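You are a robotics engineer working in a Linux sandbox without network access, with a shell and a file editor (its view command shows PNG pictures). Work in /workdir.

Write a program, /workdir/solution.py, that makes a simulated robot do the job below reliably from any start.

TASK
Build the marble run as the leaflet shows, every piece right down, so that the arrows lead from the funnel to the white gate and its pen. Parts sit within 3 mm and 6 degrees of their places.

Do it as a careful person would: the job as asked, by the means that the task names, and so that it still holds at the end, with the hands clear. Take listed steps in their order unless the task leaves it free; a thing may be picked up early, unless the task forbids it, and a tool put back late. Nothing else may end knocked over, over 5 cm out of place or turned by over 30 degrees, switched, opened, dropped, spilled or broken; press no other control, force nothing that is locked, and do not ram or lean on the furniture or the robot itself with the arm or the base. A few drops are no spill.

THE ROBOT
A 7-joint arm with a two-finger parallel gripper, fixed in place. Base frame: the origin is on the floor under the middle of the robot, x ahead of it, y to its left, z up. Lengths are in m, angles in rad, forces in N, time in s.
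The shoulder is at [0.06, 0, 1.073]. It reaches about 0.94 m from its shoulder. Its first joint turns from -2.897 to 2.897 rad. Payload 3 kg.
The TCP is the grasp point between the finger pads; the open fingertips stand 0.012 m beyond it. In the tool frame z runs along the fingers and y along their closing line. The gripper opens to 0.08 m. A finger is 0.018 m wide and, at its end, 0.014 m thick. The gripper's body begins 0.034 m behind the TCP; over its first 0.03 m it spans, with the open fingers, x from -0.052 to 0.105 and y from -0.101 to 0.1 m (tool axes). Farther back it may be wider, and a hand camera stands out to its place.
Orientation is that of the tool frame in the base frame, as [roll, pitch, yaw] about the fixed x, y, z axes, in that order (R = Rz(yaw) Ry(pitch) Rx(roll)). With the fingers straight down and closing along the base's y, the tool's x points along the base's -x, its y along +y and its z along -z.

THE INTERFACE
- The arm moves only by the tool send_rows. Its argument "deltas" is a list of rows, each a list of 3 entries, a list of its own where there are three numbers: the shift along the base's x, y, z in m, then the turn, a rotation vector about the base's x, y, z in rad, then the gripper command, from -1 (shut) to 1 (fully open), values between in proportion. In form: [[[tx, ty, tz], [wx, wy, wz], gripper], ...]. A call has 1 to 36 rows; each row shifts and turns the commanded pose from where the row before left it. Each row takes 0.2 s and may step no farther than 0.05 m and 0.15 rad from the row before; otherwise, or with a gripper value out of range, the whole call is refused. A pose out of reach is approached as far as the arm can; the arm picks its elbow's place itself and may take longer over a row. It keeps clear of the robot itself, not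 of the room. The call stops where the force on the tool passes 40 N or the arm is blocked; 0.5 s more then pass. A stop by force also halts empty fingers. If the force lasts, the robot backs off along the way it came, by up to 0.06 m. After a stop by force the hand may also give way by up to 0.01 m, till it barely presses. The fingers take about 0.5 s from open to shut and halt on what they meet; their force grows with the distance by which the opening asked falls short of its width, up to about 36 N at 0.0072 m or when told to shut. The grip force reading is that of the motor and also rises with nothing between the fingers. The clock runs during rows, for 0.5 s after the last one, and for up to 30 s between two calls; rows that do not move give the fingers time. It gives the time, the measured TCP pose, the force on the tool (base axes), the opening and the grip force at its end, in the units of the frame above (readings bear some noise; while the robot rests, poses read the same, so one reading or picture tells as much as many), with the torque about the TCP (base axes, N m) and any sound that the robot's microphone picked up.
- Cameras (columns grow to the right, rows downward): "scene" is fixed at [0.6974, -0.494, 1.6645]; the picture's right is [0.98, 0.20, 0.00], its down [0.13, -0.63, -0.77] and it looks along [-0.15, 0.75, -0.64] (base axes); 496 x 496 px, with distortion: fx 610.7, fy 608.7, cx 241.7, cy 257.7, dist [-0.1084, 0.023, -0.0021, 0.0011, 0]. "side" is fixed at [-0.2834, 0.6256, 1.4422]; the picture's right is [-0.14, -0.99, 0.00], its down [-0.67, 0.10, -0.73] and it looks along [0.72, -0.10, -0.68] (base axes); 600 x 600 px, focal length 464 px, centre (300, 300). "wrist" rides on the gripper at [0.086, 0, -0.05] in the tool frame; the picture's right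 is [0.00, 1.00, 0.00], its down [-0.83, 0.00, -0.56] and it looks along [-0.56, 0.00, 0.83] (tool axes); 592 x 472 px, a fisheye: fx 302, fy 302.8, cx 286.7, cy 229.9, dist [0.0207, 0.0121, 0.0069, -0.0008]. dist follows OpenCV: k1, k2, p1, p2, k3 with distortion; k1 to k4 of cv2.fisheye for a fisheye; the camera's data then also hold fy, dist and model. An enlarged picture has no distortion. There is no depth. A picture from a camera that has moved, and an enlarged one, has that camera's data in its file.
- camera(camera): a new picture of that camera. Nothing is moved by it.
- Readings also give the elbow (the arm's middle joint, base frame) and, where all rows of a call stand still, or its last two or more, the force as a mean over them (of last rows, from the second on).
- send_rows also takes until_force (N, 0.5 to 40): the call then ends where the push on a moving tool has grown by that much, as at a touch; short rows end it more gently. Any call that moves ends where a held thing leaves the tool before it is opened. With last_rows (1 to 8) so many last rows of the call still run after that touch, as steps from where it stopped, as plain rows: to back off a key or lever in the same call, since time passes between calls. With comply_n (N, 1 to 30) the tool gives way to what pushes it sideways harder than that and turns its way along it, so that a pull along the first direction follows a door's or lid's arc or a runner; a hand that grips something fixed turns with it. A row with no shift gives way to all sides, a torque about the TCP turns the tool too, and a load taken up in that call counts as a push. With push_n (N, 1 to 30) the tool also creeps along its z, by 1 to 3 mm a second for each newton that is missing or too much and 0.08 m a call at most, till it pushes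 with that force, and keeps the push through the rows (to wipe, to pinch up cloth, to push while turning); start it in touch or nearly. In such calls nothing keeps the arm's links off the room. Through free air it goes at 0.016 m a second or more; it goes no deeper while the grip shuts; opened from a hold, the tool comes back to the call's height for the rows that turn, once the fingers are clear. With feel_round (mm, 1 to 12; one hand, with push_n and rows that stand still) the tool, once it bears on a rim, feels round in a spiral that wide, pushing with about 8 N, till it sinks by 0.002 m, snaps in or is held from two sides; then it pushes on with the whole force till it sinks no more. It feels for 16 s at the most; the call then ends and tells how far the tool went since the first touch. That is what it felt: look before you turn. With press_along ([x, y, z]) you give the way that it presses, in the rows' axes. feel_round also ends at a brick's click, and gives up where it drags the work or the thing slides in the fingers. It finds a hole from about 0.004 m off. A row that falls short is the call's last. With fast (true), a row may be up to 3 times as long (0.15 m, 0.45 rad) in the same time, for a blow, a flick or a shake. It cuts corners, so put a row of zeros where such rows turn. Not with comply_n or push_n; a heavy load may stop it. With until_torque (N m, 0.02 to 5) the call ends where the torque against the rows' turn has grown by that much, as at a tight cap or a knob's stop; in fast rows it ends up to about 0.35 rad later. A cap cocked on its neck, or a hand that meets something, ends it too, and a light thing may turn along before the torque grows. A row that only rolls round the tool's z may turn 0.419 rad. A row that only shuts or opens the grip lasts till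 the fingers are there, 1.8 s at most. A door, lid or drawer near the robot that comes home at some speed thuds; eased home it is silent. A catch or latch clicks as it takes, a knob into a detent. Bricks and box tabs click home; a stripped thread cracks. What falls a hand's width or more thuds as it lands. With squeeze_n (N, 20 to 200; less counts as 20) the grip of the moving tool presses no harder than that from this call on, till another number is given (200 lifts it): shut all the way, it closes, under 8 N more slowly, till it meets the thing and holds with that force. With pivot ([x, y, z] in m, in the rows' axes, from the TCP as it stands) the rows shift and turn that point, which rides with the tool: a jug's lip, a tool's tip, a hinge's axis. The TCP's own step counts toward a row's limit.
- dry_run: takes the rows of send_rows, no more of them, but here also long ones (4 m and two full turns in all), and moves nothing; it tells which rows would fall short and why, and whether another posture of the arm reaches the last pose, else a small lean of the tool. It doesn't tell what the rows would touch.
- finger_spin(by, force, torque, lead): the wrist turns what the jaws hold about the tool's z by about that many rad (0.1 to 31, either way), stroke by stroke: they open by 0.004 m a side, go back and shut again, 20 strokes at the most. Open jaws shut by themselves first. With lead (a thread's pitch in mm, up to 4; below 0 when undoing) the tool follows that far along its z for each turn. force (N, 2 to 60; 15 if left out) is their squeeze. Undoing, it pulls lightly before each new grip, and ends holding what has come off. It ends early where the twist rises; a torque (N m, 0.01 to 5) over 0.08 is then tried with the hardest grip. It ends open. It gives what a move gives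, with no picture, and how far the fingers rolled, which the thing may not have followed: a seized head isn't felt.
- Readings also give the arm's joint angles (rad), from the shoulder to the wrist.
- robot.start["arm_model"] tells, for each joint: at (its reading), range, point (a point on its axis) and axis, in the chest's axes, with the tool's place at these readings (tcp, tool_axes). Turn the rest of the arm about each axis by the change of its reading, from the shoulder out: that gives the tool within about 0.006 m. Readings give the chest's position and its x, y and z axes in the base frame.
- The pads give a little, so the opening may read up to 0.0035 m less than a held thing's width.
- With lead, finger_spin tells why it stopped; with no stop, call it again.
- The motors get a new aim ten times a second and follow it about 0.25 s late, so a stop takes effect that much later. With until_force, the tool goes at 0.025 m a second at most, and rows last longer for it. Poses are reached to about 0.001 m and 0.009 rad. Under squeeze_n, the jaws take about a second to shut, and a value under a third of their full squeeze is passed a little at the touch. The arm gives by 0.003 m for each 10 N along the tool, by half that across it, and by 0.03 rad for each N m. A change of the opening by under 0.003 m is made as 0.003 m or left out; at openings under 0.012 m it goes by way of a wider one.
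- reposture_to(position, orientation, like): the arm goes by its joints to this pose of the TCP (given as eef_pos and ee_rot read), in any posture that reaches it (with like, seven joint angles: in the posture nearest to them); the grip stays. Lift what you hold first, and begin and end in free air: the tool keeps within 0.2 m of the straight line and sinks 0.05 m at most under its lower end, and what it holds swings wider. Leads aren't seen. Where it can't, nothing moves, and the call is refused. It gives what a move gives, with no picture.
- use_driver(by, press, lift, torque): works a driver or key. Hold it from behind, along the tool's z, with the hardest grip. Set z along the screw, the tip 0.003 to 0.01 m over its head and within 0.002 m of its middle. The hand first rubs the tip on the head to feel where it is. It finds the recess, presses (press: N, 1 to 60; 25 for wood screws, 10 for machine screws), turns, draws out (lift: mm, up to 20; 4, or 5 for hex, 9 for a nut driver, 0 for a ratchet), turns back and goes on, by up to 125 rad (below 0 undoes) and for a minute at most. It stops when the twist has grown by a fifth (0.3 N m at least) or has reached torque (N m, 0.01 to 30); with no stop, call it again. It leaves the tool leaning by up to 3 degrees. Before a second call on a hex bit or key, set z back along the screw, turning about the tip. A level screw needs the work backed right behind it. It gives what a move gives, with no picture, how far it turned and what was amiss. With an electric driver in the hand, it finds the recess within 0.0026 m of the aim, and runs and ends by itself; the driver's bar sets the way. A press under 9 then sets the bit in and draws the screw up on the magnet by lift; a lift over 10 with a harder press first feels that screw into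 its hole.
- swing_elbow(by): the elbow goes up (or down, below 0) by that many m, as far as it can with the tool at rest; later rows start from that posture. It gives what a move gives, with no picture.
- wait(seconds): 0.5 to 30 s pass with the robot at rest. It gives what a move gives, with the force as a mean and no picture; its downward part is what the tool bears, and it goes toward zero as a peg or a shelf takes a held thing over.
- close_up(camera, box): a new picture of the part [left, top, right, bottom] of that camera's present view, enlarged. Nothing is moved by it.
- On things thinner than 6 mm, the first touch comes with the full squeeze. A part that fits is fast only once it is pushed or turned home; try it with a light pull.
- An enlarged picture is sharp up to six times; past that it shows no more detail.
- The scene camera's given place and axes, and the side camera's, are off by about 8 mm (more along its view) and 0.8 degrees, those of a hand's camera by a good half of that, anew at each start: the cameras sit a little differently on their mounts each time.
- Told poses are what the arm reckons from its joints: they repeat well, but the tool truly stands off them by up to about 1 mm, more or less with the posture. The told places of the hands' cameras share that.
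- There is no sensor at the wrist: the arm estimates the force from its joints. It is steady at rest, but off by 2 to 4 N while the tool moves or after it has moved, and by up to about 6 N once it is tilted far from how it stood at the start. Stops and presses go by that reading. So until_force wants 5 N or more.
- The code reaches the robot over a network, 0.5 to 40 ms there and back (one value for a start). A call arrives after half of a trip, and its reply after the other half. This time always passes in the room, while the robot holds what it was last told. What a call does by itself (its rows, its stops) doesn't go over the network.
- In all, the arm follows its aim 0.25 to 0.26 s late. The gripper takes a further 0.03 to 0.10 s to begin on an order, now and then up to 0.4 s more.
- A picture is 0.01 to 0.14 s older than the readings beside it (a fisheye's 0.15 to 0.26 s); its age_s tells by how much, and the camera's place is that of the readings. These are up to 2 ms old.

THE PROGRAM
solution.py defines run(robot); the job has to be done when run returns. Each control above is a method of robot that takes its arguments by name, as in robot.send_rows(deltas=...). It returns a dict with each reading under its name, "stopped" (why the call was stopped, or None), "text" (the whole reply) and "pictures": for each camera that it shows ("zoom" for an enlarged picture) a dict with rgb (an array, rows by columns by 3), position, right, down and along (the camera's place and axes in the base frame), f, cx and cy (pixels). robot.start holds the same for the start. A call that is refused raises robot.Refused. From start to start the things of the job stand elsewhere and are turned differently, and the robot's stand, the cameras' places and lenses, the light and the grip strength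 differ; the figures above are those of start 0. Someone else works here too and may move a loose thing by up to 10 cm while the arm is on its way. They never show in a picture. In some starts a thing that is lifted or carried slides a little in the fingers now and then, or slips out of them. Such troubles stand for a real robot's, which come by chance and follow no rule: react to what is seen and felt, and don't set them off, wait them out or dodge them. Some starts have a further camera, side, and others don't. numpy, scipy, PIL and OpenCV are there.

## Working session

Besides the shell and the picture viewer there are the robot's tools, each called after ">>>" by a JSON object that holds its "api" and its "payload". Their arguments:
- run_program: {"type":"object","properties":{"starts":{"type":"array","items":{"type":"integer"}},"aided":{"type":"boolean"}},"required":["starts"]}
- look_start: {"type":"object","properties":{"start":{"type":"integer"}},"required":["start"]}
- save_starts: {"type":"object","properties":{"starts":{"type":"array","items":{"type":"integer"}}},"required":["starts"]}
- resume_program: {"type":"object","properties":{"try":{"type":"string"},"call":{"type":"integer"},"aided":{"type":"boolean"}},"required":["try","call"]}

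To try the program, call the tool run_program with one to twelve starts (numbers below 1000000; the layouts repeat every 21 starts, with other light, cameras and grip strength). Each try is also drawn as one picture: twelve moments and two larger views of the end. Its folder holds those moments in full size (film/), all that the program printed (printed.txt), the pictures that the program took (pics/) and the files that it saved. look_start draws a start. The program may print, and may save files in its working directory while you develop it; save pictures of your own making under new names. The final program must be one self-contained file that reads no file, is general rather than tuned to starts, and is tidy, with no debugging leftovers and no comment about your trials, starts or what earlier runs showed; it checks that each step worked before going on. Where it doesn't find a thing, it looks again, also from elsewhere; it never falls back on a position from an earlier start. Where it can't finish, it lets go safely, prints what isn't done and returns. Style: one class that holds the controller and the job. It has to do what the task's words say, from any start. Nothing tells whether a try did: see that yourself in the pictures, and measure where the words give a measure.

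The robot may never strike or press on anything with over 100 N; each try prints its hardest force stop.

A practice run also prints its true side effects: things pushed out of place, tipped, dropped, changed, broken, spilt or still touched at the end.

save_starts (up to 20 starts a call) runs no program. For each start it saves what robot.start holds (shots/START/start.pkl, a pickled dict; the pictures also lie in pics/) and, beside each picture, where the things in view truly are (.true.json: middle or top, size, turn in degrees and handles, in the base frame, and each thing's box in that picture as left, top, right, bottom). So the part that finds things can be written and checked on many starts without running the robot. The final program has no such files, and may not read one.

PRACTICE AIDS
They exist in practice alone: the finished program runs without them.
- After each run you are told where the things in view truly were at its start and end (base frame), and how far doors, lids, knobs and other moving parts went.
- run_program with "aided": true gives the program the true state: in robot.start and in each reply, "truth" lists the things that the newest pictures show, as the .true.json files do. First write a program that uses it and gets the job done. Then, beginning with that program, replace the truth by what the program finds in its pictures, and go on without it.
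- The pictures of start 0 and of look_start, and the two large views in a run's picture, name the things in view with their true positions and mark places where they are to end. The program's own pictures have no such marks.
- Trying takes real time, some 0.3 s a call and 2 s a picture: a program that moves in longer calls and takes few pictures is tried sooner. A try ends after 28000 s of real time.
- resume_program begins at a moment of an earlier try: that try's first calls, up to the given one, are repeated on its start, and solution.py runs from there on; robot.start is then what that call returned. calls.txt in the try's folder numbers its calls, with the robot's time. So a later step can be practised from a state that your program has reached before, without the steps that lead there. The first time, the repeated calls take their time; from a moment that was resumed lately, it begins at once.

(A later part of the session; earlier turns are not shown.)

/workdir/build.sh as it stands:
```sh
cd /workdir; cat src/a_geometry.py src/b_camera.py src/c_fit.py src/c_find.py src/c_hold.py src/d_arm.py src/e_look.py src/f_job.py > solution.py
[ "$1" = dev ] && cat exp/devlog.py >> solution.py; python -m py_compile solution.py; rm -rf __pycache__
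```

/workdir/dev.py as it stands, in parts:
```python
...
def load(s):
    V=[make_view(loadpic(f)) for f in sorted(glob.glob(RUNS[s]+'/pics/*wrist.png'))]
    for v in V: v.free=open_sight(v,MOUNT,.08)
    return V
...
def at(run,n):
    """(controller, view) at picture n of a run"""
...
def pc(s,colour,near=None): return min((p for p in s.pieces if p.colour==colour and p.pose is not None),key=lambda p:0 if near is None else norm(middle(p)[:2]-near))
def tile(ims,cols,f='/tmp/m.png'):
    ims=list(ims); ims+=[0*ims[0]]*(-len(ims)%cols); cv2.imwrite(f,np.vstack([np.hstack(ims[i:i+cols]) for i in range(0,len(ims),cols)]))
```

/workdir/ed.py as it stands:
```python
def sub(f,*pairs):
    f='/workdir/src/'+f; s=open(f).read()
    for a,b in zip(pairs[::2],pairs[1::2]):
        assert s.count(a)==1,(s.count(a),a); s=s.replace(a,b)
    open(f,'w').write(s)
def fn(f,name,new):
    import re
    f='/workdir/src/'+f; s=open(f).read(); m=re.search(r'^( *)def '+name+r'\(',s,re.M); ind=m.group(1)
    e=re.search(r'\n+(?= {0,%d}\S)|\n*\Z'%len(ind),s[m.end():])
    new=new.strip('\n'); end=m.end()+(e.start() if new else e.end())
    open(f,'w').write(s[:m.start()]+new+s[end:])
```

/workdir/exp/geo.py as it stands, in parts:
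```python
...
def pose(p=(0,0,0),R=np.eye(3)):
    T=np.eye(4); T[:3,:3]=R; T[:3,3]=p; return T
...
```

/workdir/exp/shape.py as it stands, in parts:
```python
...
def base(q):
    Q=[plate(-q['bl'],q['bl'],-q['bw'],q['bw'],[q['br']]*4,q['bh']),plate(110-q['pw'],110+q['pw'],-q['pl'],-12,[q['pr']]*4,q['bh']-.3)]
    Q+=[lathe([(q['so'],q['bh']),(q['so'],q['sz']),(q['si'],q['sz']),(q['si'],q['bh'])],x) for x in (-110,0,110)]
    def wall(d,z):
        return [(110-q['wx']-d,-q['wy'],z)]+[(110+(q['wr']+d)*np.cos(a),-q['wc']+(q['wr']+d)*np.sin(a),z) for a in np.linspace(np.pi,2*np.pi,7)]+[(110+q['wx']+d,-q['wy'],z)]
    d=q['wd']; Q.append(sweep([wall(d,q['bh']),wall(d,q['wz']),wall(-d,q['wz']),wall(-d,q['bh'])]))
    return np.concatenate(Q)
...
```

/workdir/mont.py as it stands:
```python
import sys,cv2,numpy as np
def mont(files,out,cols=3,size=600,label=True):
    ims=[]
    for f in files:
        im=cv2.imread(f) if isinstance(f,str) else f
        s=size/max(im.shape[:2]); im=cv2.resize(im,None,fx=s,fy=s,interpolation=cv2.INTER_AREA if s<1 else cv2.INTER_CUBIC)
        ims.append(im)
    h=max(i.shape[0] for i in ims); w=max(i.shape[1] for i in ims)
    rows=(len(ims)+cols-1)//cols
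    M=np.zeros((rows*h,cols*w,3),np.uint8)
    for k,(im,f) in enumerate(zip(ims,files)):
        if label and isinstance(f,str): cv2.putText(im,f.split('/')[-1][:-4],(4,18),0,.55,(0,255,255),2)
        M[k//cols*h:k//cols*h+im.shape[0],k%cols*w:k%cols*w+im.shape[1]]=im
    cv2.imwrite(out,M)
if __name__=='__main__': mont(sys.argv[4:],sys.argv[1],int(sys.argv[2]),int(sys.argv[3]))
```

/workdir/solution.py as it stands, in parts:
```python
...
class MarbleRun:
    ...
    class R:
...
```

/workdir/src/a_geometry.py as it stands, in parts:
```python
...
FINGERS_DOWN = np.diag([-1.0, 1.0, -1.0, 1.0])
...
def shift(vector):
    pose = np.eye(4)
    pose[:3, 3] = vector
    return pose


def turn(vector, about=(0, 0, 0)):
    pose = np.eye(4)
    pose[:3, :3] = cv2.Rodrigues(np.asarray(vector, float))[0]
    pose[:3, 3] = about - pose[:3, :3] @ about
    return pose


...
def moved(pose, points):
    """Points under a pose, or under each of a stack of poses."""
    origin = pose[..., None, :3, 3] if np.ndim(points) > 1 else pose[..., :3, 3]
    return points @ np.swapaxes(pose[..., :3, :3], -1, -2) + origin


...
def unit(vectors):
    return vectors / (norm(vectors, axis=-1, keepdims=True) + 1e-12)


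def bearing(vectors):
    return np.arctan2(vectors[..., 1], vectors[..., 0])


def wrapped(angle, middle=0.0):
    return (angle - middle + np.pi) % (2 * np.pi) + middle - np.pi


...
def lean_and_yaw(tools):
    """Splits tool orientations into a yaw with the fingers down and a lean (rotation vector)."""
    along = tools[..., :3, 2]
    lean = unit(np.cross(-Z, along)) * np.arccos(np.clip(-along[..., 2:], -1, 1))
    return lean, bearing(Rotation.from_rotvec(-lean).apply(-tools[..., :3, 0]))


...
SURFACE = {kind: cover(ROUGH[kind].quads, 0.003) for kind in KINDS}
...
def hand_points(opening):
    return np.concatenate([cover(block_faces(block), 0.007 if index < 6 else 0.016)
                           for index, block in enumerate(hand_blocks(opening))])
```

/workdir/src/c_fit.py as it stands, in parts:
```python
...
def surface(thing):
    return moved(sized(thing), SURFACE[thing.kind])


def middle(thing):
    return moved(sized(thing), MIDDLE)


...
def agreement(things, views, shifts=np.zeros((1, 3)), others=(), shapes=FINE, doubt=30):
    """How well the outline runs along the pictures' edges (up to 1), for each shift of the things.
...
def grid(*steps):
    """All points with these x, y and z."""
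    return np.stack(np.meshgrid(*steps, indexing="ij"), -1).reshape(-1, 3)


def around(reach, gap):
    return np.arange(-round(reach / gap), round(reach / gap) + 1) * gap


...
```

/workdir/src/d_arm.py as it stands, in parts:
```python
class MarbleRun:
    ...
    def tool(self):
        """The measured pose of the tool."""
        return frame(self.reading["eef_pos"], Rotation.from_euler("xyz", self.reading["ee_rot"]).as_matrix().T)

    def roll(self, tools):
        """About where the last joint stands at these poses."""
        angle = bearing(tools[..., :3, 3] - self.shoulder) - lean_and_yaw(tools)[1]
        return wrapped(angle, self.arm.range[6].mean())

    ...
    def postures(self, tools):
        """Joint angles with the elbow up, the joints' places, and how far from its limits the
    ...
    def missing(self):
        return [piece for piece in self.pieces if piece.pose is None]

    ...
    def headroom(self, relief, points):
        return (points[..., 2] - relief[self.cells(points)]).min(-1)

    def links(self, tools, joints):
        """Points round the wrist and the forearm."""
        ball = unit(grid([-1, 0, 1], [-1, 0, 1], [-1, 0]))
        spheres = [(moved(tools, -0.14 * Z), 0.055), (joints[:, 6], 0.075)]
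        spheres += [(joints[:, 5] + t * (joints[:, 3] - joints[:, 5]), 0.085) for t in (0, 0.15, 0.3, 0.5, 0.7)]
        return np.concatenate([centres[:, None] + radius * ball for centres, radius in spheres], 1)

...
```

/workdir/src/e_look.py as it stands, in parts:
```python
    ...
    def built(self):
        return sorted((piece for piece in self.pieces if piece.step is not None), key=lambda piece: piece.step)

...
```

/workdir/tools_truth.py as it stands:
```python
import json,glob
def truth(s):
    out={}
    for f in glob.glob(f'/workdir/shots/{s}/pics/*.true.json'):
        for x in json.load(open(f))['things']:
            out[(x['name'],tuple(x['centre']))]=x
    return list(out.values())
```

```bash
cd /workdir && python - <<'E'
from ed import *
fn('d_arm.py','between','''
    def between(self, start, end, bow):
        """Poses from start to end, round the shoulder. The wrist turns the way that its joint
        allows, and half way the fingers lean toward the robot by a further bow."""
        swing = wrapped(bearing(end[:3, 3] - self.shoulder) - bearing(start[:3, 3] - self.shoulder))
        ahead, across = turn(-swing * Z, self.shoulder) @ end, unit(np.cross(Z, start[:3, 3] - self.shoulder))
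        (lean, yaw), spin = lean_and_yaw(start), self.roll(start) - self.roll(end)
        tip, way = lean_and_yaw(ahead)[0] - lean, (ahead - start)[:3, 3]
        count = max(norm((end - start)[:3, 3]) / 0.03, (abs(spin + swing) + norm(tip) + 2 * abs(bow)) / 0.13)
        return np.array([turn(t * swing * Z, self.shoulder) @ shift(start[:3, 3] + t * way)
                         @ turn(lean + t * tip + np.sin(np.pi * t) * bow * across)
                         @ turn((yaw + t * spin) * Z) @ FINGERS_DOWN for t in np.linspace(0, 1, int(count) + 2)])
''')
fn('d_arm.py','way_to','''
    def raised(self, path):
        """The path, lifted over everything in its way and no higher than that takes."""
        body, relief = hand_points(round(self.reading["gripper_width"], 2)), self.relief(self.held, 0.016)
        if self.held:
            body = np.concatenate([body, moved(inv(self.hold), self.held.scale * SURFACE[self.held.kind])])
        if not self.held or self.missing():
            relief = np.maximum(relief, self.ground.min() + 0.055)
        spare = np.minimum(self.headroom(relief, moved(path, body)) - 0.014,
                           self.headroom(self.relief(self.held, 0.04), self.links(path, self.postures(path)[1])))
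        heights = path[:, 2, 3]
        needed = np.maximum(ndimage.maximum_filter1d(heights - spare, 3), heights.min() if self.held else heights)
        path[:, 2, 3] = np.minimum(np.maximum.accumulate(needed), np.maximum.accumulate(needed[::-1])[::-1])
        return path

    def way_to(self, goal):
        """Poses that lead to above the goal and keep the arm's joints at ease."""
        paths = [self.raised(self.between(self.tool(), goal, bow)) for bow in (0, 0.3, -0.3, 0.6)]
        ease = np.array([min(self.postures(path)[2].min(), 0.3) for path in paths])
        return paths[np.argmax(ease > ease.max() - 0.08)]
''')
exec(open('/workdir/dev.py').read())
s,v=at('013_start4',84); t,_=at('013_start4',85); t0=time.time(); P=s.way_to(t.tool()); print(time.time()-t0); q,_,sp=s.postures(P); print(sp.min(), len(P))
E
sh build.sh dev
```

```text
0.29431796073913574
0.24842143117758658 32
```

>>> {"api": "run_program", "payload": {"starts": [15]}}

```text
start 15: the program ran to its end; ended at 1573 s after 1192 calls; force stops 0; side effects: marble chute8 on the floor; marble tube9 on the floor; marble chute10 on the floor; marble spire11 on the floor; picture: runs/015_start15/film.png
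truly, at the start (base frame, m): marble run base middle [0.374, 0.354, 0.763], turned -41.0 degrees; blue marble tube middle [0.04, 0.49, 0.776], turned -73.0 degrees; blue marble tube middle [0.182, 0.538, 0.776], turned 83.0 degrees; white marble gate middle [0.509, 0.119, 0.776], turned 55.0 degrees; blue marble tube middle [0.155, 0.389, 0.776], turned -16.0 degrees; red marble chute middle [0.69, 0.022, 0.763], turned -135.0 degrees; green marble chute middle [0.293, 0.609, 0.776], turned -45.0 degrees; yellow marble tube middle [0.378, 0.18, 0.776], turned 46.0 degrees; orange marble chute middle [0.244, 0.561, 0.776], turned -45.0 degrees; yellow marble tube middle [0.492, 0.054, 0.776], turned -41.0 degrees; purple marble chute middle [0.519, 0.229, 0.776], turned -140.0 degrees; teal marble spire middle [0.195, 0.344, 0.778], turned 92.0 degrees; yellow marble tube middle [0.703, 0.311, 0.763], turned 139.0 degrees; pink marble funnel middle [0.589, 0.144, 0.775], turned -59.0 degrees; blue work board middle [0.4, 0.342, 0.749], turned -45.0 degrees
truly, at the end (base frame, m): marble run base middle [0.206, 0.49, 0.763], turned -47.0 degrees; blue marble tube middle [0.09, 0.504, 0.78], turned 17.0 degrees; blue marble tube middle [0.148, 0.595, 0.788], turned 64.0 degrees; white marble gate middle [0.277, 0.403, 0.784], turned -61.0 degrees; blue marble tube middle [0.206, 0.456, 0.769], turned 43.0 degrees; red marble chute middle [0.195, 0.424, 0.78], turned -51.0 degrees; green marble chute middle [0.065, 0.484, 0.767], turned -48.0 degrees; yellow marble tube middle [0.124, 0.383, 0.767], turned 45.0 degrees; orange marble chute middle [-0.149, 0.293, 0.03], turned -139.0 degrees; yellow marble tube middle [0.11, 0.266, 0.024], turned 13.0 degrees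; purple marble chute middle [-0.141, 0.239, 0.03], turned -154.0 degrees; teal marble spire middle [-0.313, 0.434, 0.02], turned 39.0 degrees; yellow marble tube middle [-0.206, 0.044, 0.063], turned 79.0 degrees; pink marble funnel middle [0.672, 0.132, 0.775], turned 70.0 degrees; blue work board middle [0.4, 0.342, 0.749], turned -45.0 degrees; marble run leaflet middle [0.513, 0.755, 0.879], turned -53.0 degrees
Setback: the pink funnel didn't go in.
Setback: no teal spire was found.
Setback: no teal spire was found.
Setback: no teal spire was found.
Setback: no teal spire was found.
Setback: the yellow tube isn't where it was.
Setback: the red chute isn't where it was.
Not built in: blue tube, white gate, blue tube, red chute, green chute, yellow tube, orange chute, yellow tube, teal spire, purple chute, yellow tube, pink funnel.
```

```bash
cd /workdir && python lg.py 015 | cut -c1-220; grep -h lower runs/015*/log.txt | sed 's/.*xy//' | paste -sd' ' | cut -c1-600
```

```text
== 015_start15
SURVEY scale 1.0578 base (373.7 353.8 763.0) (-41.4) missing []
0 blue t0 fin (4.7 5.0)  L0.0 w34.2 L0.3 seat[-0.7, -0.2, -0.1]
1 blue t0 fin (9.7 10.0)  L-0.0 w34.3 L-0.2 seat[0.1, -0.6, -0.1]
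2 white t0 fin (10.0 10.0)  L-0.3 w34.3 L-0.2 seat[0.5, 0.1, -0.1] yaw-1.1
3 blue t0 fin (9.7 10.0)  L-0.2 w34.5 L8.6 L-0.3 seat[0.3, 0.4, 0.1]
4 red t90 park (45.2 45.0)  L-0.5 w33.0 L0.3
4 red t0 fin (4.9 5.0)  L0.4 w24.8 L-0.4 seat[0.1, -0.2, -0.1] yaw0.5
5 green t0 fin (4.9 5.0)  L0.1 w25.3 L-0.3 seat[-0.1, -0.2, 0.3] yaw-1.1
6 yellow t0 fin (15.0 15.0)  L0.8 w33.5 L-0.1 seat[0.9, 0.4, -0.2]
7 orange t0 fin (9.9 10.0)  L0.1 w25.3 L-1.0 seat[0.0, 0.3, -0.0] yaw-0.7
8 yellow t0 fin (9.9 10.0)  L-0.0 w34.5 L0.4 seat[0.1, -0.1, -0.2]
9 teal t0 fin (14.8 15.0)  L-0.9 w32.5 L-0.7 seat[0.6, 0.6, -0.2]
10 purple t0 park (5.2 5.0)  L-0.0 w33.3 L-0.3
10 purple t0 fin (5.1 5.0)  L-0.5 w25.3 L-0.9 seat[0.8, 0.5, -0.0] yaw0.3
11 yellow t90 park (5.3 5.0)  L-0.5 w32.8 L-0.2
11 yellow t91 park (30.7 60.0)  L0.4 w33.2 L0.2
11 yellow t0 fin (4.8 5.0)  L-0.3 w34.3 L-0.3 seat[1.8, 0.3, -0.2]
12 pink t0 fin (5.1 5.0)  L-0.4 w61.7 L8.7 L9.0 L9.1
[1126] SETBACK the pink funnel didnt go in pic 186 build>advance>insert
 L-0.4 <track True (-2.4 3.6 -0.1)(0.2 -0.0 0.6) 0.30> <revi yellow 0.11 0.4 [188]> <revi purple 0.31 0.1 [189, 188]> <revi teal -0.07 0.5 [189, 192]>
SURVEY scale 1.0578 base (371.8 357.4 763.2) (-41.0) missing ['teal']
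[1189] SETBACK no teal spire was found pic 194 run>build>advance
 <track True (-6.0 5.3 -0.1)(-0.1 -0.2 -0.1) 0.61> <revi yellow 0.04 0.2 [203, 202]>
SURVEY scale 1.0578 base (365.8 362.7 763.1) (-41.0) missing ['teal']
[1246] SETBACK no teal spire was found pic 206 run>build>advance
 <revi purple 0.0 0.0 []> <revi yellow -0.03 0.5 [215, 216, 210, 209]>
SURVEY scale 1.0578 base (365.3 362.8 763.3) (-41.0) missing ['yellow', 'teal', 'purple']
[1304] SETBACK no teal spire was found pic 218 run>build>advance
SURVEY scale 1.0578 base (365.2 362.9 763.3) (-41.0) missing ['teal', 'purple']
[1362] SETBACK no teal spire was found pic 230 run>build>advance
 <revi yellow 0.17 0.3 [234]> <revi yellow 0.32 0.9 [234]> <revi yellow 0.04 0.6 [240, 233, 234]>
SURVEY scale 1.0578 base (365.4 363.1 763.2) (-41.0) missing ['teal', 'purple', 'yellow']
 <insp yellow 0.01 1.4 [244, 246]>
[1469] SETBACK the yellow tube isnt where it was pic 246 build>advance>inspect
 <track False (0.0 0.0 0.0)(0.0 0.0 0.0) 0.01> <revi orange 0.09 0.9 [254]> <revi yellow 0.05 1.2 [255, 250]> <revi green 0.08 0.3 [254, 251, 250]> <revi red 0.04 1.3 [254, 251]> <revi blue 0.05 0.8 [254, 253, 252, 250]>
SURVEY scale 1.0578 base (204.4 489.4 763.7) (-47.4) missing ['blue', 'orange', 'teal', 'purple', 'yellow']
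PLAN none 1 blue <insp red 0.24 2.0 [264, 266]>
[1630] SETBACK the red chute isnt where it was pic 266 advance>make_room>inspect
[1631] END 1 clock 1572.8
   min insp 0.01 refi 0.67 pick 0.72 hold 0.68 sock -0.08 track 0.01 conf 0.69 swings 17 revi -0.07 worst [1.8, -1.1]
 (-0.7 -0.0)  (-0.0 0.2)  (-0.4 -0.2)  (0.1 -0.3)  (0.3 -0.5)  (0.2 0.2)  (-0.6 0.2)  (1.0 1.7)  (0.2 0.5)  (-0.0 0.7)  (0.7 -0.2)  (-0.3 -0.3)  (0.2 0.0)  (0.6 0.3)  (0.3 -0.2)  (1.0 -0.2)  (0.7 0.4)  (1.0 -0.0)  (-0.1 0.7)  (1.1 -0.2)  (-0.3 -0.0)  (1.1 -0.9)  (0.3 0.1)  (0.7 -0.1)  (-0.5 0.0)  (1.0 -0.3)  (1.0 -0.4)  (0.3 0.1)  (-0.2 -0.2)  (-0.5 -0.3)  (-0.1 0.0)  (0.4 0.6)  (1.3 0.5)  (-0.8 0.7)  (0.1 -0.1)  (0.1 -0.1)  (-0.2 0.3)  (0.4 1.1)
```

View /workdir/runs/015_start15/film.png

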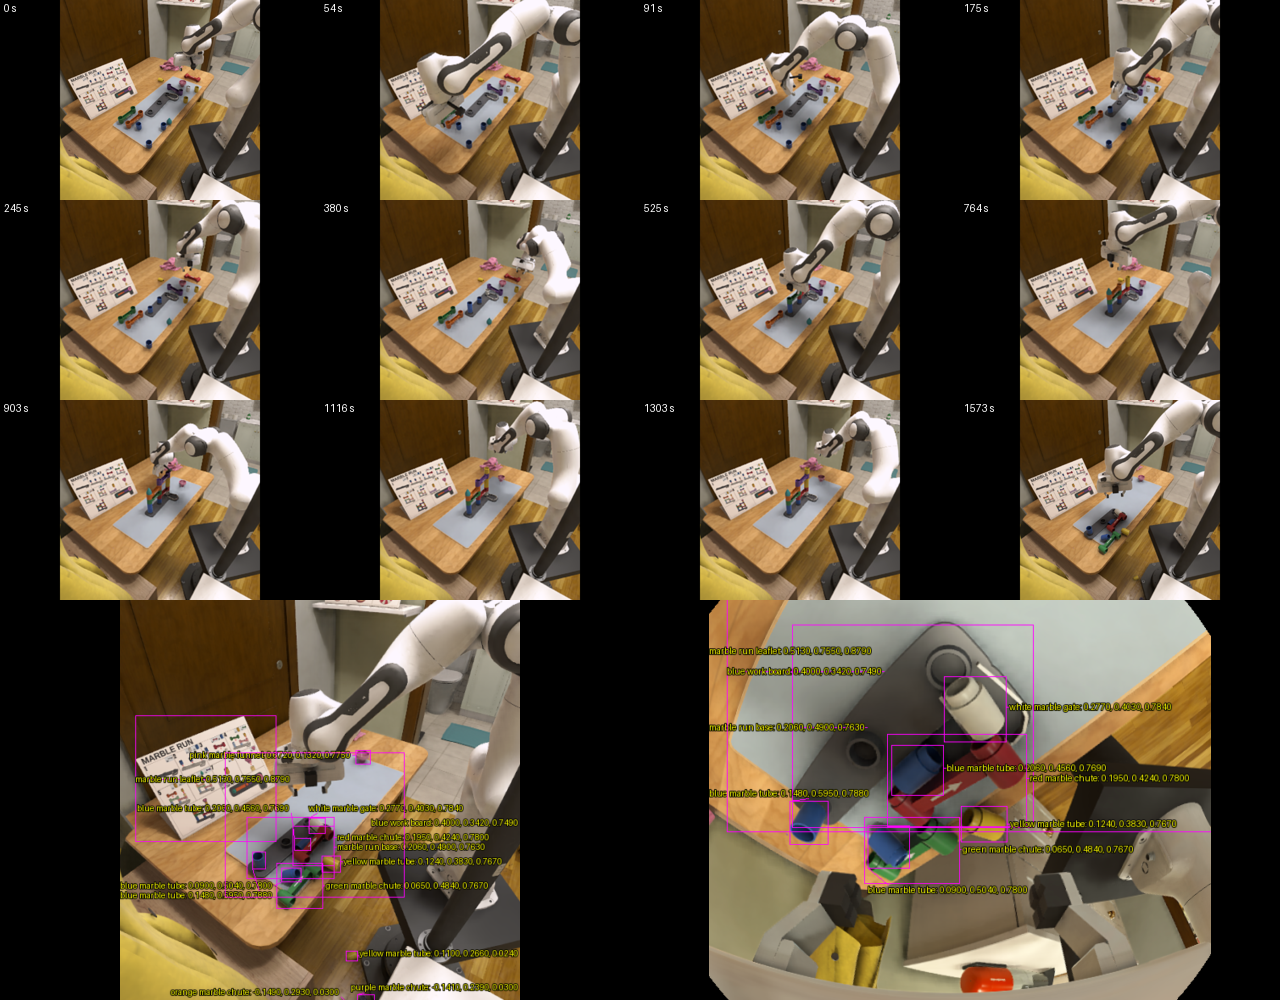

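```bash
cd /workdir && cat > exp/k1.py <<'E'
exec(open('/workdir/dev.py').read())
run='015_start15'; ims=[]
for n in (182,184,186): ims.append(cv2.resize(cv2.imread(f'runs/{run}/v{n}.jpg'),(320,256)))
ims.append(cv2.resize(cv2.imread(f'runs/{run}/v183.jpg'),(320,256)))
for n in range(187,195):
    s,v=at(run,n); ims.append(cv2.resize(v.rgb[...,::-1],(320,256),interpolation=cv2.INTER_AREA)); q,J,sp=s.postures(s.tool()[None])
    print(n,s.tool()[:3,3].round(2),q[0].round(1),'hand',s.headroom(s.relief(None,.016),moved(s.tool(),hand_points(.08))).round(3),'links',s.headroom(s.relief(None,.04),s.links(s.tool()[None],J)).round(3))
tile(ims,4)
E
python exp/k1.py; awk '/funnel didn/{c=1} c' runs/015_start15/log.txt | grep -E "swing|follow|SETB" | head -8 | cut -c1-170
```

```text
187 [0.75 0.14 1.  ] [ 0.2  0.4  0.   1.9 -0.5  0.5 -2.2] hand 0.211 links [0.211]
188 [0.56 0.32 1.08] [ 0.6 -0.   0.   2.2 -0.5  0.5 -2.3] hand 0.089 links [0.089]
189 [0.36 0.5  1.  ] [ 1.   0.1  0.   2.3 -0.7  0.4 -2. ] hand 0.04 links [0.04]
190 [0.17 0.69 1.  ] [ 1.4  0.4  0.   1.9 -0.5  0.5 -2.2] hand 0.229 links [0.256]
191 [0.04 0.56 0.99] [1.6 0.2 0.  2.  0.2 1.1 0.7] hand 0.228 links [0.269]
192 [0.24 0.37 0.99] [ 1.1 -0.2  0.   2.4  0.1  1.1  0.3] hand 0.173 links [0.079]
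193 [0.43 0.18 0.99] [ 0.5 -0.2  0.   2.4 -0.1  1.1 -0.2] hand 0.207 links [0.036]
194 [ 0.63 -0.01  0.99] [ 0.   0.2  0.   1.9 -0.2  1.2 -0.6] hand 0.228 links [0.263]
[1126] SETBACK the pink funnel didn't go in pic 186 build>advance>insert
[1189] SETBACK no teal spire was found pic 194 run>build>advance
[1241]     swing [0.695, -0.724] [0.595, -0.401] (6.3 90.4 -20.7) (2.2 46.5 -4.6) (-0.3 -0.5 0.9)
[1246] SETBACK no teal spire was found pic 206 run>build>advance
[1269]     swing [0.843, 0.607] [0.749, 0.222] (79.1 -5.9 -18.7) (28.3 -2.7 -1.7) (-0.4 0.0 0.1)
[1292]     swing [0.702, -0.813] [0.543, -0.248] (5.5 106.0 -26.2) (1.4 28.0 -2.2) (-0.2 -1.7 0.4)
[1304] SETBACK no teal spire was found pic 218 run>build>advance
[1328]     swing [0.845, 0.595] [0.756, 0.195] (73.8 -2.3 -18.3) (24.7 -1.3 -2.0) (0.0 0.1 -0.3)
```

View /tmp/m.png

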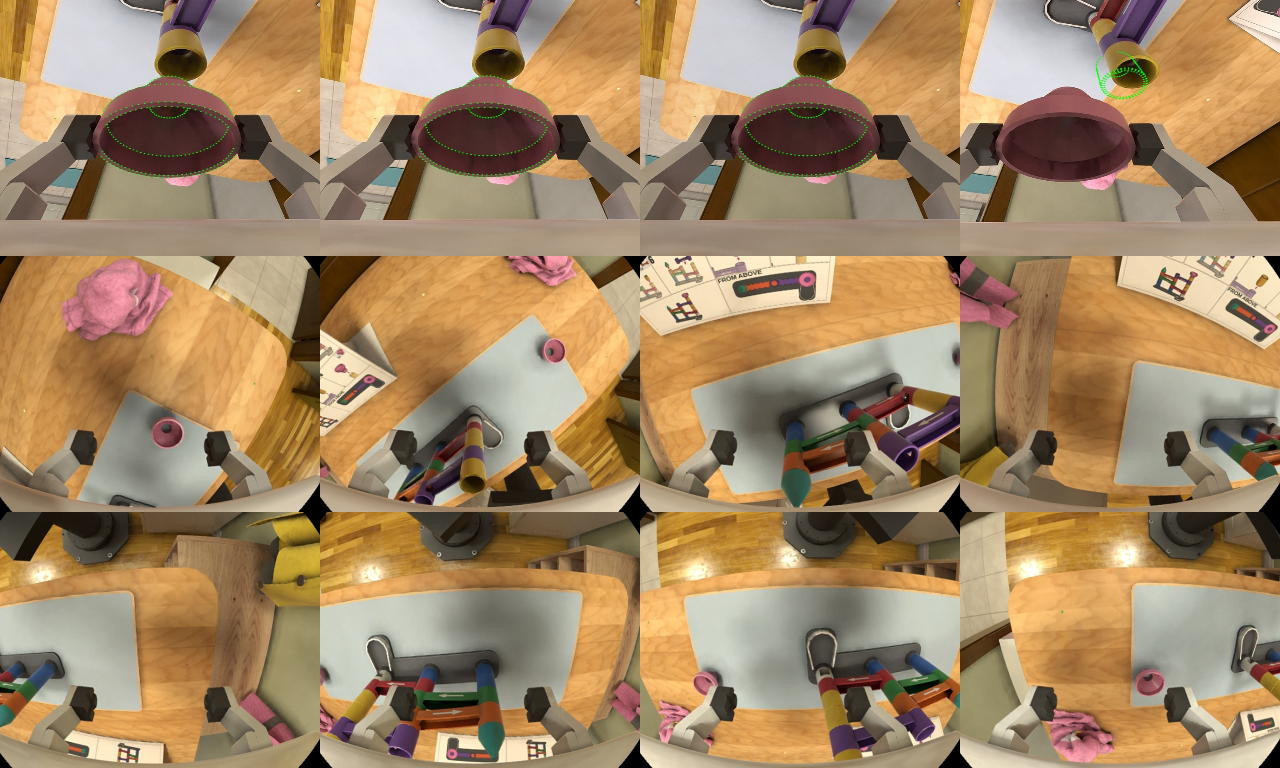

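```bash
cd /workdir && cat > exp/k2.py <<'E'
exec(open('/workdir/dev.py').read())
run='015_start15'; ims=[]; s0,_=at(run,177); R=[s0.base,*s0.built()]
G=grid(around(.02,.002),around(.02,.002),[0]); prev=None
for n in list(range(172,190)):
    s,v=at(run,n); sc=agreement(R,[v],G); q,J,sp=s.postures(s.tool()[None])
    if prev is not None and norm(prev-s.tool())<.003: continue
    prev=s.tool()
    print(n,(G[sc.argmax()]*1e3)[:2],round(sc.max(),2),'tool in base',moved(inv(s0.base.pose),s.tool()[:3,3]).round(3),'x',(inv(s0.base.pose)@s.tool())[:3,0].round(1),q[0].round(1))
print(moved(inv(s0.base.pose),middle(pc(s0,'pink'))))
E
python exp/k2.py; awk '/seated 11/{c=1} c' runs/015_start15/log.txt | grep -E "swing|follow|PLAN|pick" | head -4 | cut -c1-170
```

```text
172 [0. 0.] 0.75 tool in base [ 0.102 -0.065  0.369] x [-0.2 -1.  -0.1] [ 0.6 -0.4  0.   2.4 -0.   1.1 -0. ]
174 [0. 0.] 0.77 tool in base [ 0.169 -0.04   0.37 ] x [ 0.8 -0.6 -0.1] [ 0.5 -0.2  0.   2.2  0.1  1.2 -1.4]
176 [ 0. -2.] 0.78 tool in base [ 0.264 -0.098  0.169] x [-0.5 -0.8 -0.1] [ 0.3  0.   0.   2.5  0.   0.5 -0. ]
178 [0. 0.] 0.72 tool in base [ 0.335 -0.098  0.169] x [ 0.6 -0.8 -0.1] [ 0.1  0.2  0.   2.3  0.2  0.7 -1.5]
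180 [-20. -20.] 0.0 tool in base [ 0.299 -0.045  0.1  ] x [-0.5 -0.9  0.1] [ 0.3  0.4  0.   2.2 -0.   0.7 -0.1]
181 [-10.  12.] 0.53 tool in base [0.102 0.033 0.314] x [-0.9 -0.3  0.1] [0.6 0.  0.  2.  0.1 1.1 1. ]
182 [-10.  12.] 0.45 tool in base [ 0.115 -0.004  0.308] x [-0.9 -0.4  0.1] [ 0.6 -0.1  0.   2.2  0.1  1.1  0.9]
183 [-8. 12.] 0.39 tool in base [ 0.129 -0.042  0.314] x [-0.9 -0.3  0.1] [ 0.5 -0.2  0.   2.2  0.1  1.1  0.9]
184 [-10.  12.] 0.44 tool in base [ 0.115 -0.004  0.308] x [-0.9 -0.3  0.1] [ 0.6 -0.1  0.   2.2  0.1  1.1  0.9]
185 [-10.  12.] 0.54 tool in base [0.107 0.019 0.315] x [-0.9 -0.3  0.1] [ 0.6 -0.   0.   2.1  0.1  1.1  1. ]
186 [-10.  12.] 0.4 tool in base [ 0.115 -0.004  0.308] x [-0.9 -0.4  0.1] [ 0.6 -0.1  0.   2.2  0.1  1.1  0.9]
187 [-16.  16.] 0.8 tool in base [0.426 0.056 0.246] x [0.8 0.4 0.5] [ 0.2  0.4  0.   1.9 -0.5  0.5 -2.2]
188 [-10.  10.] 0.55 tool in base [0.161 0.066 0.327] x [0.6 0.6 0.5] [ 0.6 -0.   0.   2.2 -0.5  0.5 -2.3]
189 [-8.  8.] 0.56 tool in base [-0.111  0.071  0.244] x [0.3 0.8 0.5] [ 1.   0.1  0.   2.3 -0.7  0.4 -2. ]
[ 0.299 -0.044  0.026]
[1035] PLAN 12 pink funnel (588.3 144.7 778.0) tilt 0 final hold (0.2 0.1 43.2) leans (5.1 5.0) clock 1047.3
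[1039]    refit pick pink 0.78 (0.3 0.3 -0.3)(0.0 -0.0 -1.1) [180]
[1241]     swing [0.695, -0.724] [0.595, -0.401] (6.3 90.4 -20.7) (2.2 46.5 -4.6) (-0.3 -0.5 0.9)
[1269]     swing [0.843, 0.607] [0.749, 0.222] (79.1 -5.9 -18.7) (28.3 -2.7 -1.7) (-0.4 0.0 0.1)
```

```bash
cd /workdir && cat > exp/k3.py <<'E'
exec(open('/workdir/dev.py').read())
run='015_start15'; s0,_=at(run,180); s,_=at(run,181); goal=s.tool(); start=shift(.02*Z)@pc(s0,'pink').pose@s.hold
s.reading.update(eef_pos=start[:3,3],ee_rot=Rotation.from_matrix(start[:3,:3]).as_euler('xyz'))
P=s.way_to(goal); T=cKDTree(np.concatenate([surface(p) for p in s.built()])); q,J,sp=s.postures(P)
for p,l,a,b in zip(P,s.links(P,J),q,sp): print(moved(inv(s.base.pose),p[:3,3]).round(3),np.degrees(norm(lean_and_yaw(p)[0])).round(),T.query(moved(p,hand_points(.06)))[0].min().round(3),T.query(l)[0].min().round(3),a.round(1),b.round(2))
pickle.dump(P,open('/tmp/P.pkl','wb'))
E
python exp/k3.py; n=$(grep -nE "camera|close_up" runs/015_start15/calls.txt | sed -n '180p' | cut -d: -f1); sed -n "$((n-3)),$((n+12))p" runs/015_start15/calls.txt | paste -sd' '
```

```text
[ 0.298 -0.044  0.064] 5.0 0.065 0.083 [ 0.3  0.5  0.   2.2 -0.   0.6 -0.1] 0.42
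[ 0.282 -0.034  0.064] 5.0 0.05 0.067 [ 0.3  0.5  0.   2.2 -0.   0.6  0. ] 0.42
[ 0.265 -0.024  0.064] 5.0 0.038 0.053 [0.3 0.5 0.  2.2 0.  0.6 0.1] 0.41
[ 0.248 -0.016  0.151] 5.0 0.029 0.044 [0.4 0.3 0.  2.2 0.  0.8 0.2] 0.59
[ 0.23  -0.008  0.194] 5.0 0.039 0.041 [0.4 0.2 0.  2.1 0.  0.9 0.3] 0.68
[ 0.213 -0.     0.206] 5.0 0.034 0.028 [0.4 0.2 0.  2.1 0.  0.9 0.4] 0.71
[0.195 0.006 0.277] 5.0 0.043 0.08 [0.5 0.1 0.  2.1 0.  1.1 0.5] 0.87
[0.176 0.013 0.298] 5.0 0.049 0.09 [0.5 0.1 0.  2.  0.  1.1 0.6] 0.92
[0.158 0.019 0.307] 5.0 0.054 0.09 [0.5 0.1 0.  2.  0.1 1.1 0.7] 0.94
[0.139 0.024 0.307] 5.0 0.047 0.086 [0.6 0.1 0.  2.  0.1 1.1 0.8] 0.93
[0.121 0.029 0.307] 5.0 0.045 0.084 [0.6 0.1 0.  2.  0.1 1.1 0.9] 0.93
[0.102 0.034 0.307] 6.0 0.044 0.085 [0.6 0.1 0.  2.  0.1 1.1 1. ] 0.92
819 1052.6 s send_rows 820 1053.3 s send_rows 821 1054.3 s wait 822 1054.3 s close_up 823 1055.1 s send_rows 824 1056.0 s send_rows 825 1056.7 s send_rows 826 1059.2 s send_rows 827 1060.5 s send_rows 828 1061.4 s send_rows 829 1068.4 s send_rows 830 1069.2 s send_rows 831 1070.2 s wait 832 1070.2 s close_up 833 1071.7 s send_rows 834 1072.7 s wait
```

```bash
cd /workdir && python - <<'E'
import pickle
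P=pickle.load(open('/tmp/P.pkl','rb'))
open('solution.py','w').write('''
import numpy as np, cv2
from scipy.spatial.transform import Rotation as R
P=np.array(%r)
def run(robot):
    r=robot.start
    for i,p in enumerate(P):
        d=p[:3,3]-r["eef_pos"]; w=(R.from_matrix(p[:3,:3])*R.from_euler("xyz",r["ee_rot"]).inv()).as_rotvec(); n=int(max(np.linalg.norm(d)/.018,np.linalg.norm(w)/.14))+1
        r=robot.send_rows(deltas=[[(d/n).tolist(),(w/n).tolist(),-1]]*n)
        c=robot.camera(camera="scene"); cv2.imwrite(f"s{i:02d}.png",c["pictures"]["scene"]["rgb"][...,::-1])
        T=c["truth"]; T=T["things"] if isinstance(T,dict) else T
        print(i,[t["centre"][:2] for t in T if "base" in t["name"]],np.round(r["joint angles"][:5],1).tolist())
'''%P.round(5).tolist())
E
```

```text
(no output)
```

>>> {"api": "resume_program", "payload": {"try": "015_start15", "call": 828, "aided": true}}

```text
start 15: the program ran to its end; ended at 1074 s after 24 calls; force stops 0; side effects: marble funnel13 is still touched; picture: runs/016_start15/film.png
truly, at the start (base frame, m): marble run base middle [0.374, 0.354, 0.763], turned -41.0 degrees; blue marble tube middle [0.04, 0.49, 0.776], turned -73.0 degrees; blue marble tube middle [0.182, 0.538, 0.776], turned 83.0 degrees; white marble gate middle [0.509, 0.119, 0.776], turned 55.0 degrees; blue marble tube middle [0.155, 0.389, 0.776], turned -16.0 degrees; red marble chute middle [0.69, 0.022, 0.763], turned -135.0 degrees; green marble chute middle [0.293, 0.609, 0.776], turned -45.0 degrees; yellow marble tube middle [0.378, 0.18, 0.776], turned 46.0 degrees; orange marble chute middle [0.244, 0.561, 0.776], turned -45.0 degrees; yellow marble tube middle [0.492, 0.054, 0.776], turned -41.0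 degrees; purple marble chute middle [0.519, 0.229, 0.776], turned -140.0 degrees; teal marble spire middle [0.195, 0.344, 0.778], turned 92.0 degrees; yellow marble tube middle [0.703, 0.311, 0.763], turned 139.0 degrees; pink marble funnel middle [0.589, 0.144, 0.775], turned -59.0 degrees; blue work board middle [0.4, 0.342, 0.749], turned -45.0 degrees
truly, at the end (base frame, m): marble run base middle [0.365, 0.365, 0.763], turned -41.0 degrees; blue marble tube middle [0.295, 0.464, 0.826], turned -81.0 degrees; blue marble tube middle [0.296, 0.463, 0.788], turned 76.0 degrees; white marble gate middle [0.472, 0.312, 0.788], turned -41.0 degrees; blue marble tube middle [0.383, 0.387, 0.788], turned -61.0 degrees; red marble chute middle [0.427, 0.35, 0.826], turned -41.0 degrees; green marble chute middle [0.339, 0.426, 0.864], turned -41.0 degrees; yellow marble tube middle [0.472, 0.312, 0.864], turned -24.0 degrees; orange marble chute middle [0.339, 0.426, 0.902], turned 140.0 degrees; yellow marble tube middle [0.472, 0.312, 0.902], turned -96.0 degrees; purple marble chute middle [0.427, 0.351, 0.94], turned 139.0 degrees; teal marble spire middle [0.295, 0.464, 0.942], turned 39.0 degrees; yellow marble tube middle [0.472, 0.313, 0.978], turned -98.0 degrees; pink marble funnel middle [0.497, 0.336, 1.038], turned -100.0 degrees; blue work board middle [0.4, 0.342, 0.749], turned -45.0 degrees
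0 [[0.375, 0.353]] [0.8, 0.5, -0.5, 2.1, 0.4]
1 [[0.375, 0.354]] [0.8, 0.5, -0.5, 2.1, 0.4]
2 [[0.365, 0.365]] [0.8, 0.5, -0.5, 2.1, 0.4]
3 [[0.365, 0.365]] [0.9, 0.3, -0.6, 2.2, 0.3]
4 [[0.365, 0.365]] [1.0, 0.2, -0.6, 2.1, 0.2]
5 [[0.365, 0.365]] [1.1, 0.2, -0.6, 2.1, 0.2]
6 [[0.365, 0.365]] [1.1, 0.1, -0.6, 2.1, 0.1]
7 [[0.365, 0.365]] [1.1, 0.1, -0.6, 2.0, 0.1]
8 [[0.365, 0.365]] [1.1, 0.1, -0.6, 2.0, 0.1]
9 [[0.365, 0.365]] [1.1, 0.1, -0.6, 2.0, 0.1]
10 [[0.365, 0.365]] [1.1, 0.1, -0.6, 2.0, 0.1]
11 [[0.365, 0.365]] [1.2, 0.1, -0.5, 2.0, 0.1]
```

```bash
cd /workdir && ls runs/016_start15/film | head -14 | paste -sd' '; python mont.py /tmp/m.png 2 560 runs/016_start15/s02.png runs/016_start15/film/$(ls runs/016_start15/film | sed -n 3p)
```

```text
00_0s.png 01_54s.png 02_103s.png 03_197s.png 04_303s.png 05_472s.png 06_724s.png 07_903s.png 08_1062s.png 09_1067s.png 10_1071s.png 11_1074s.png
```

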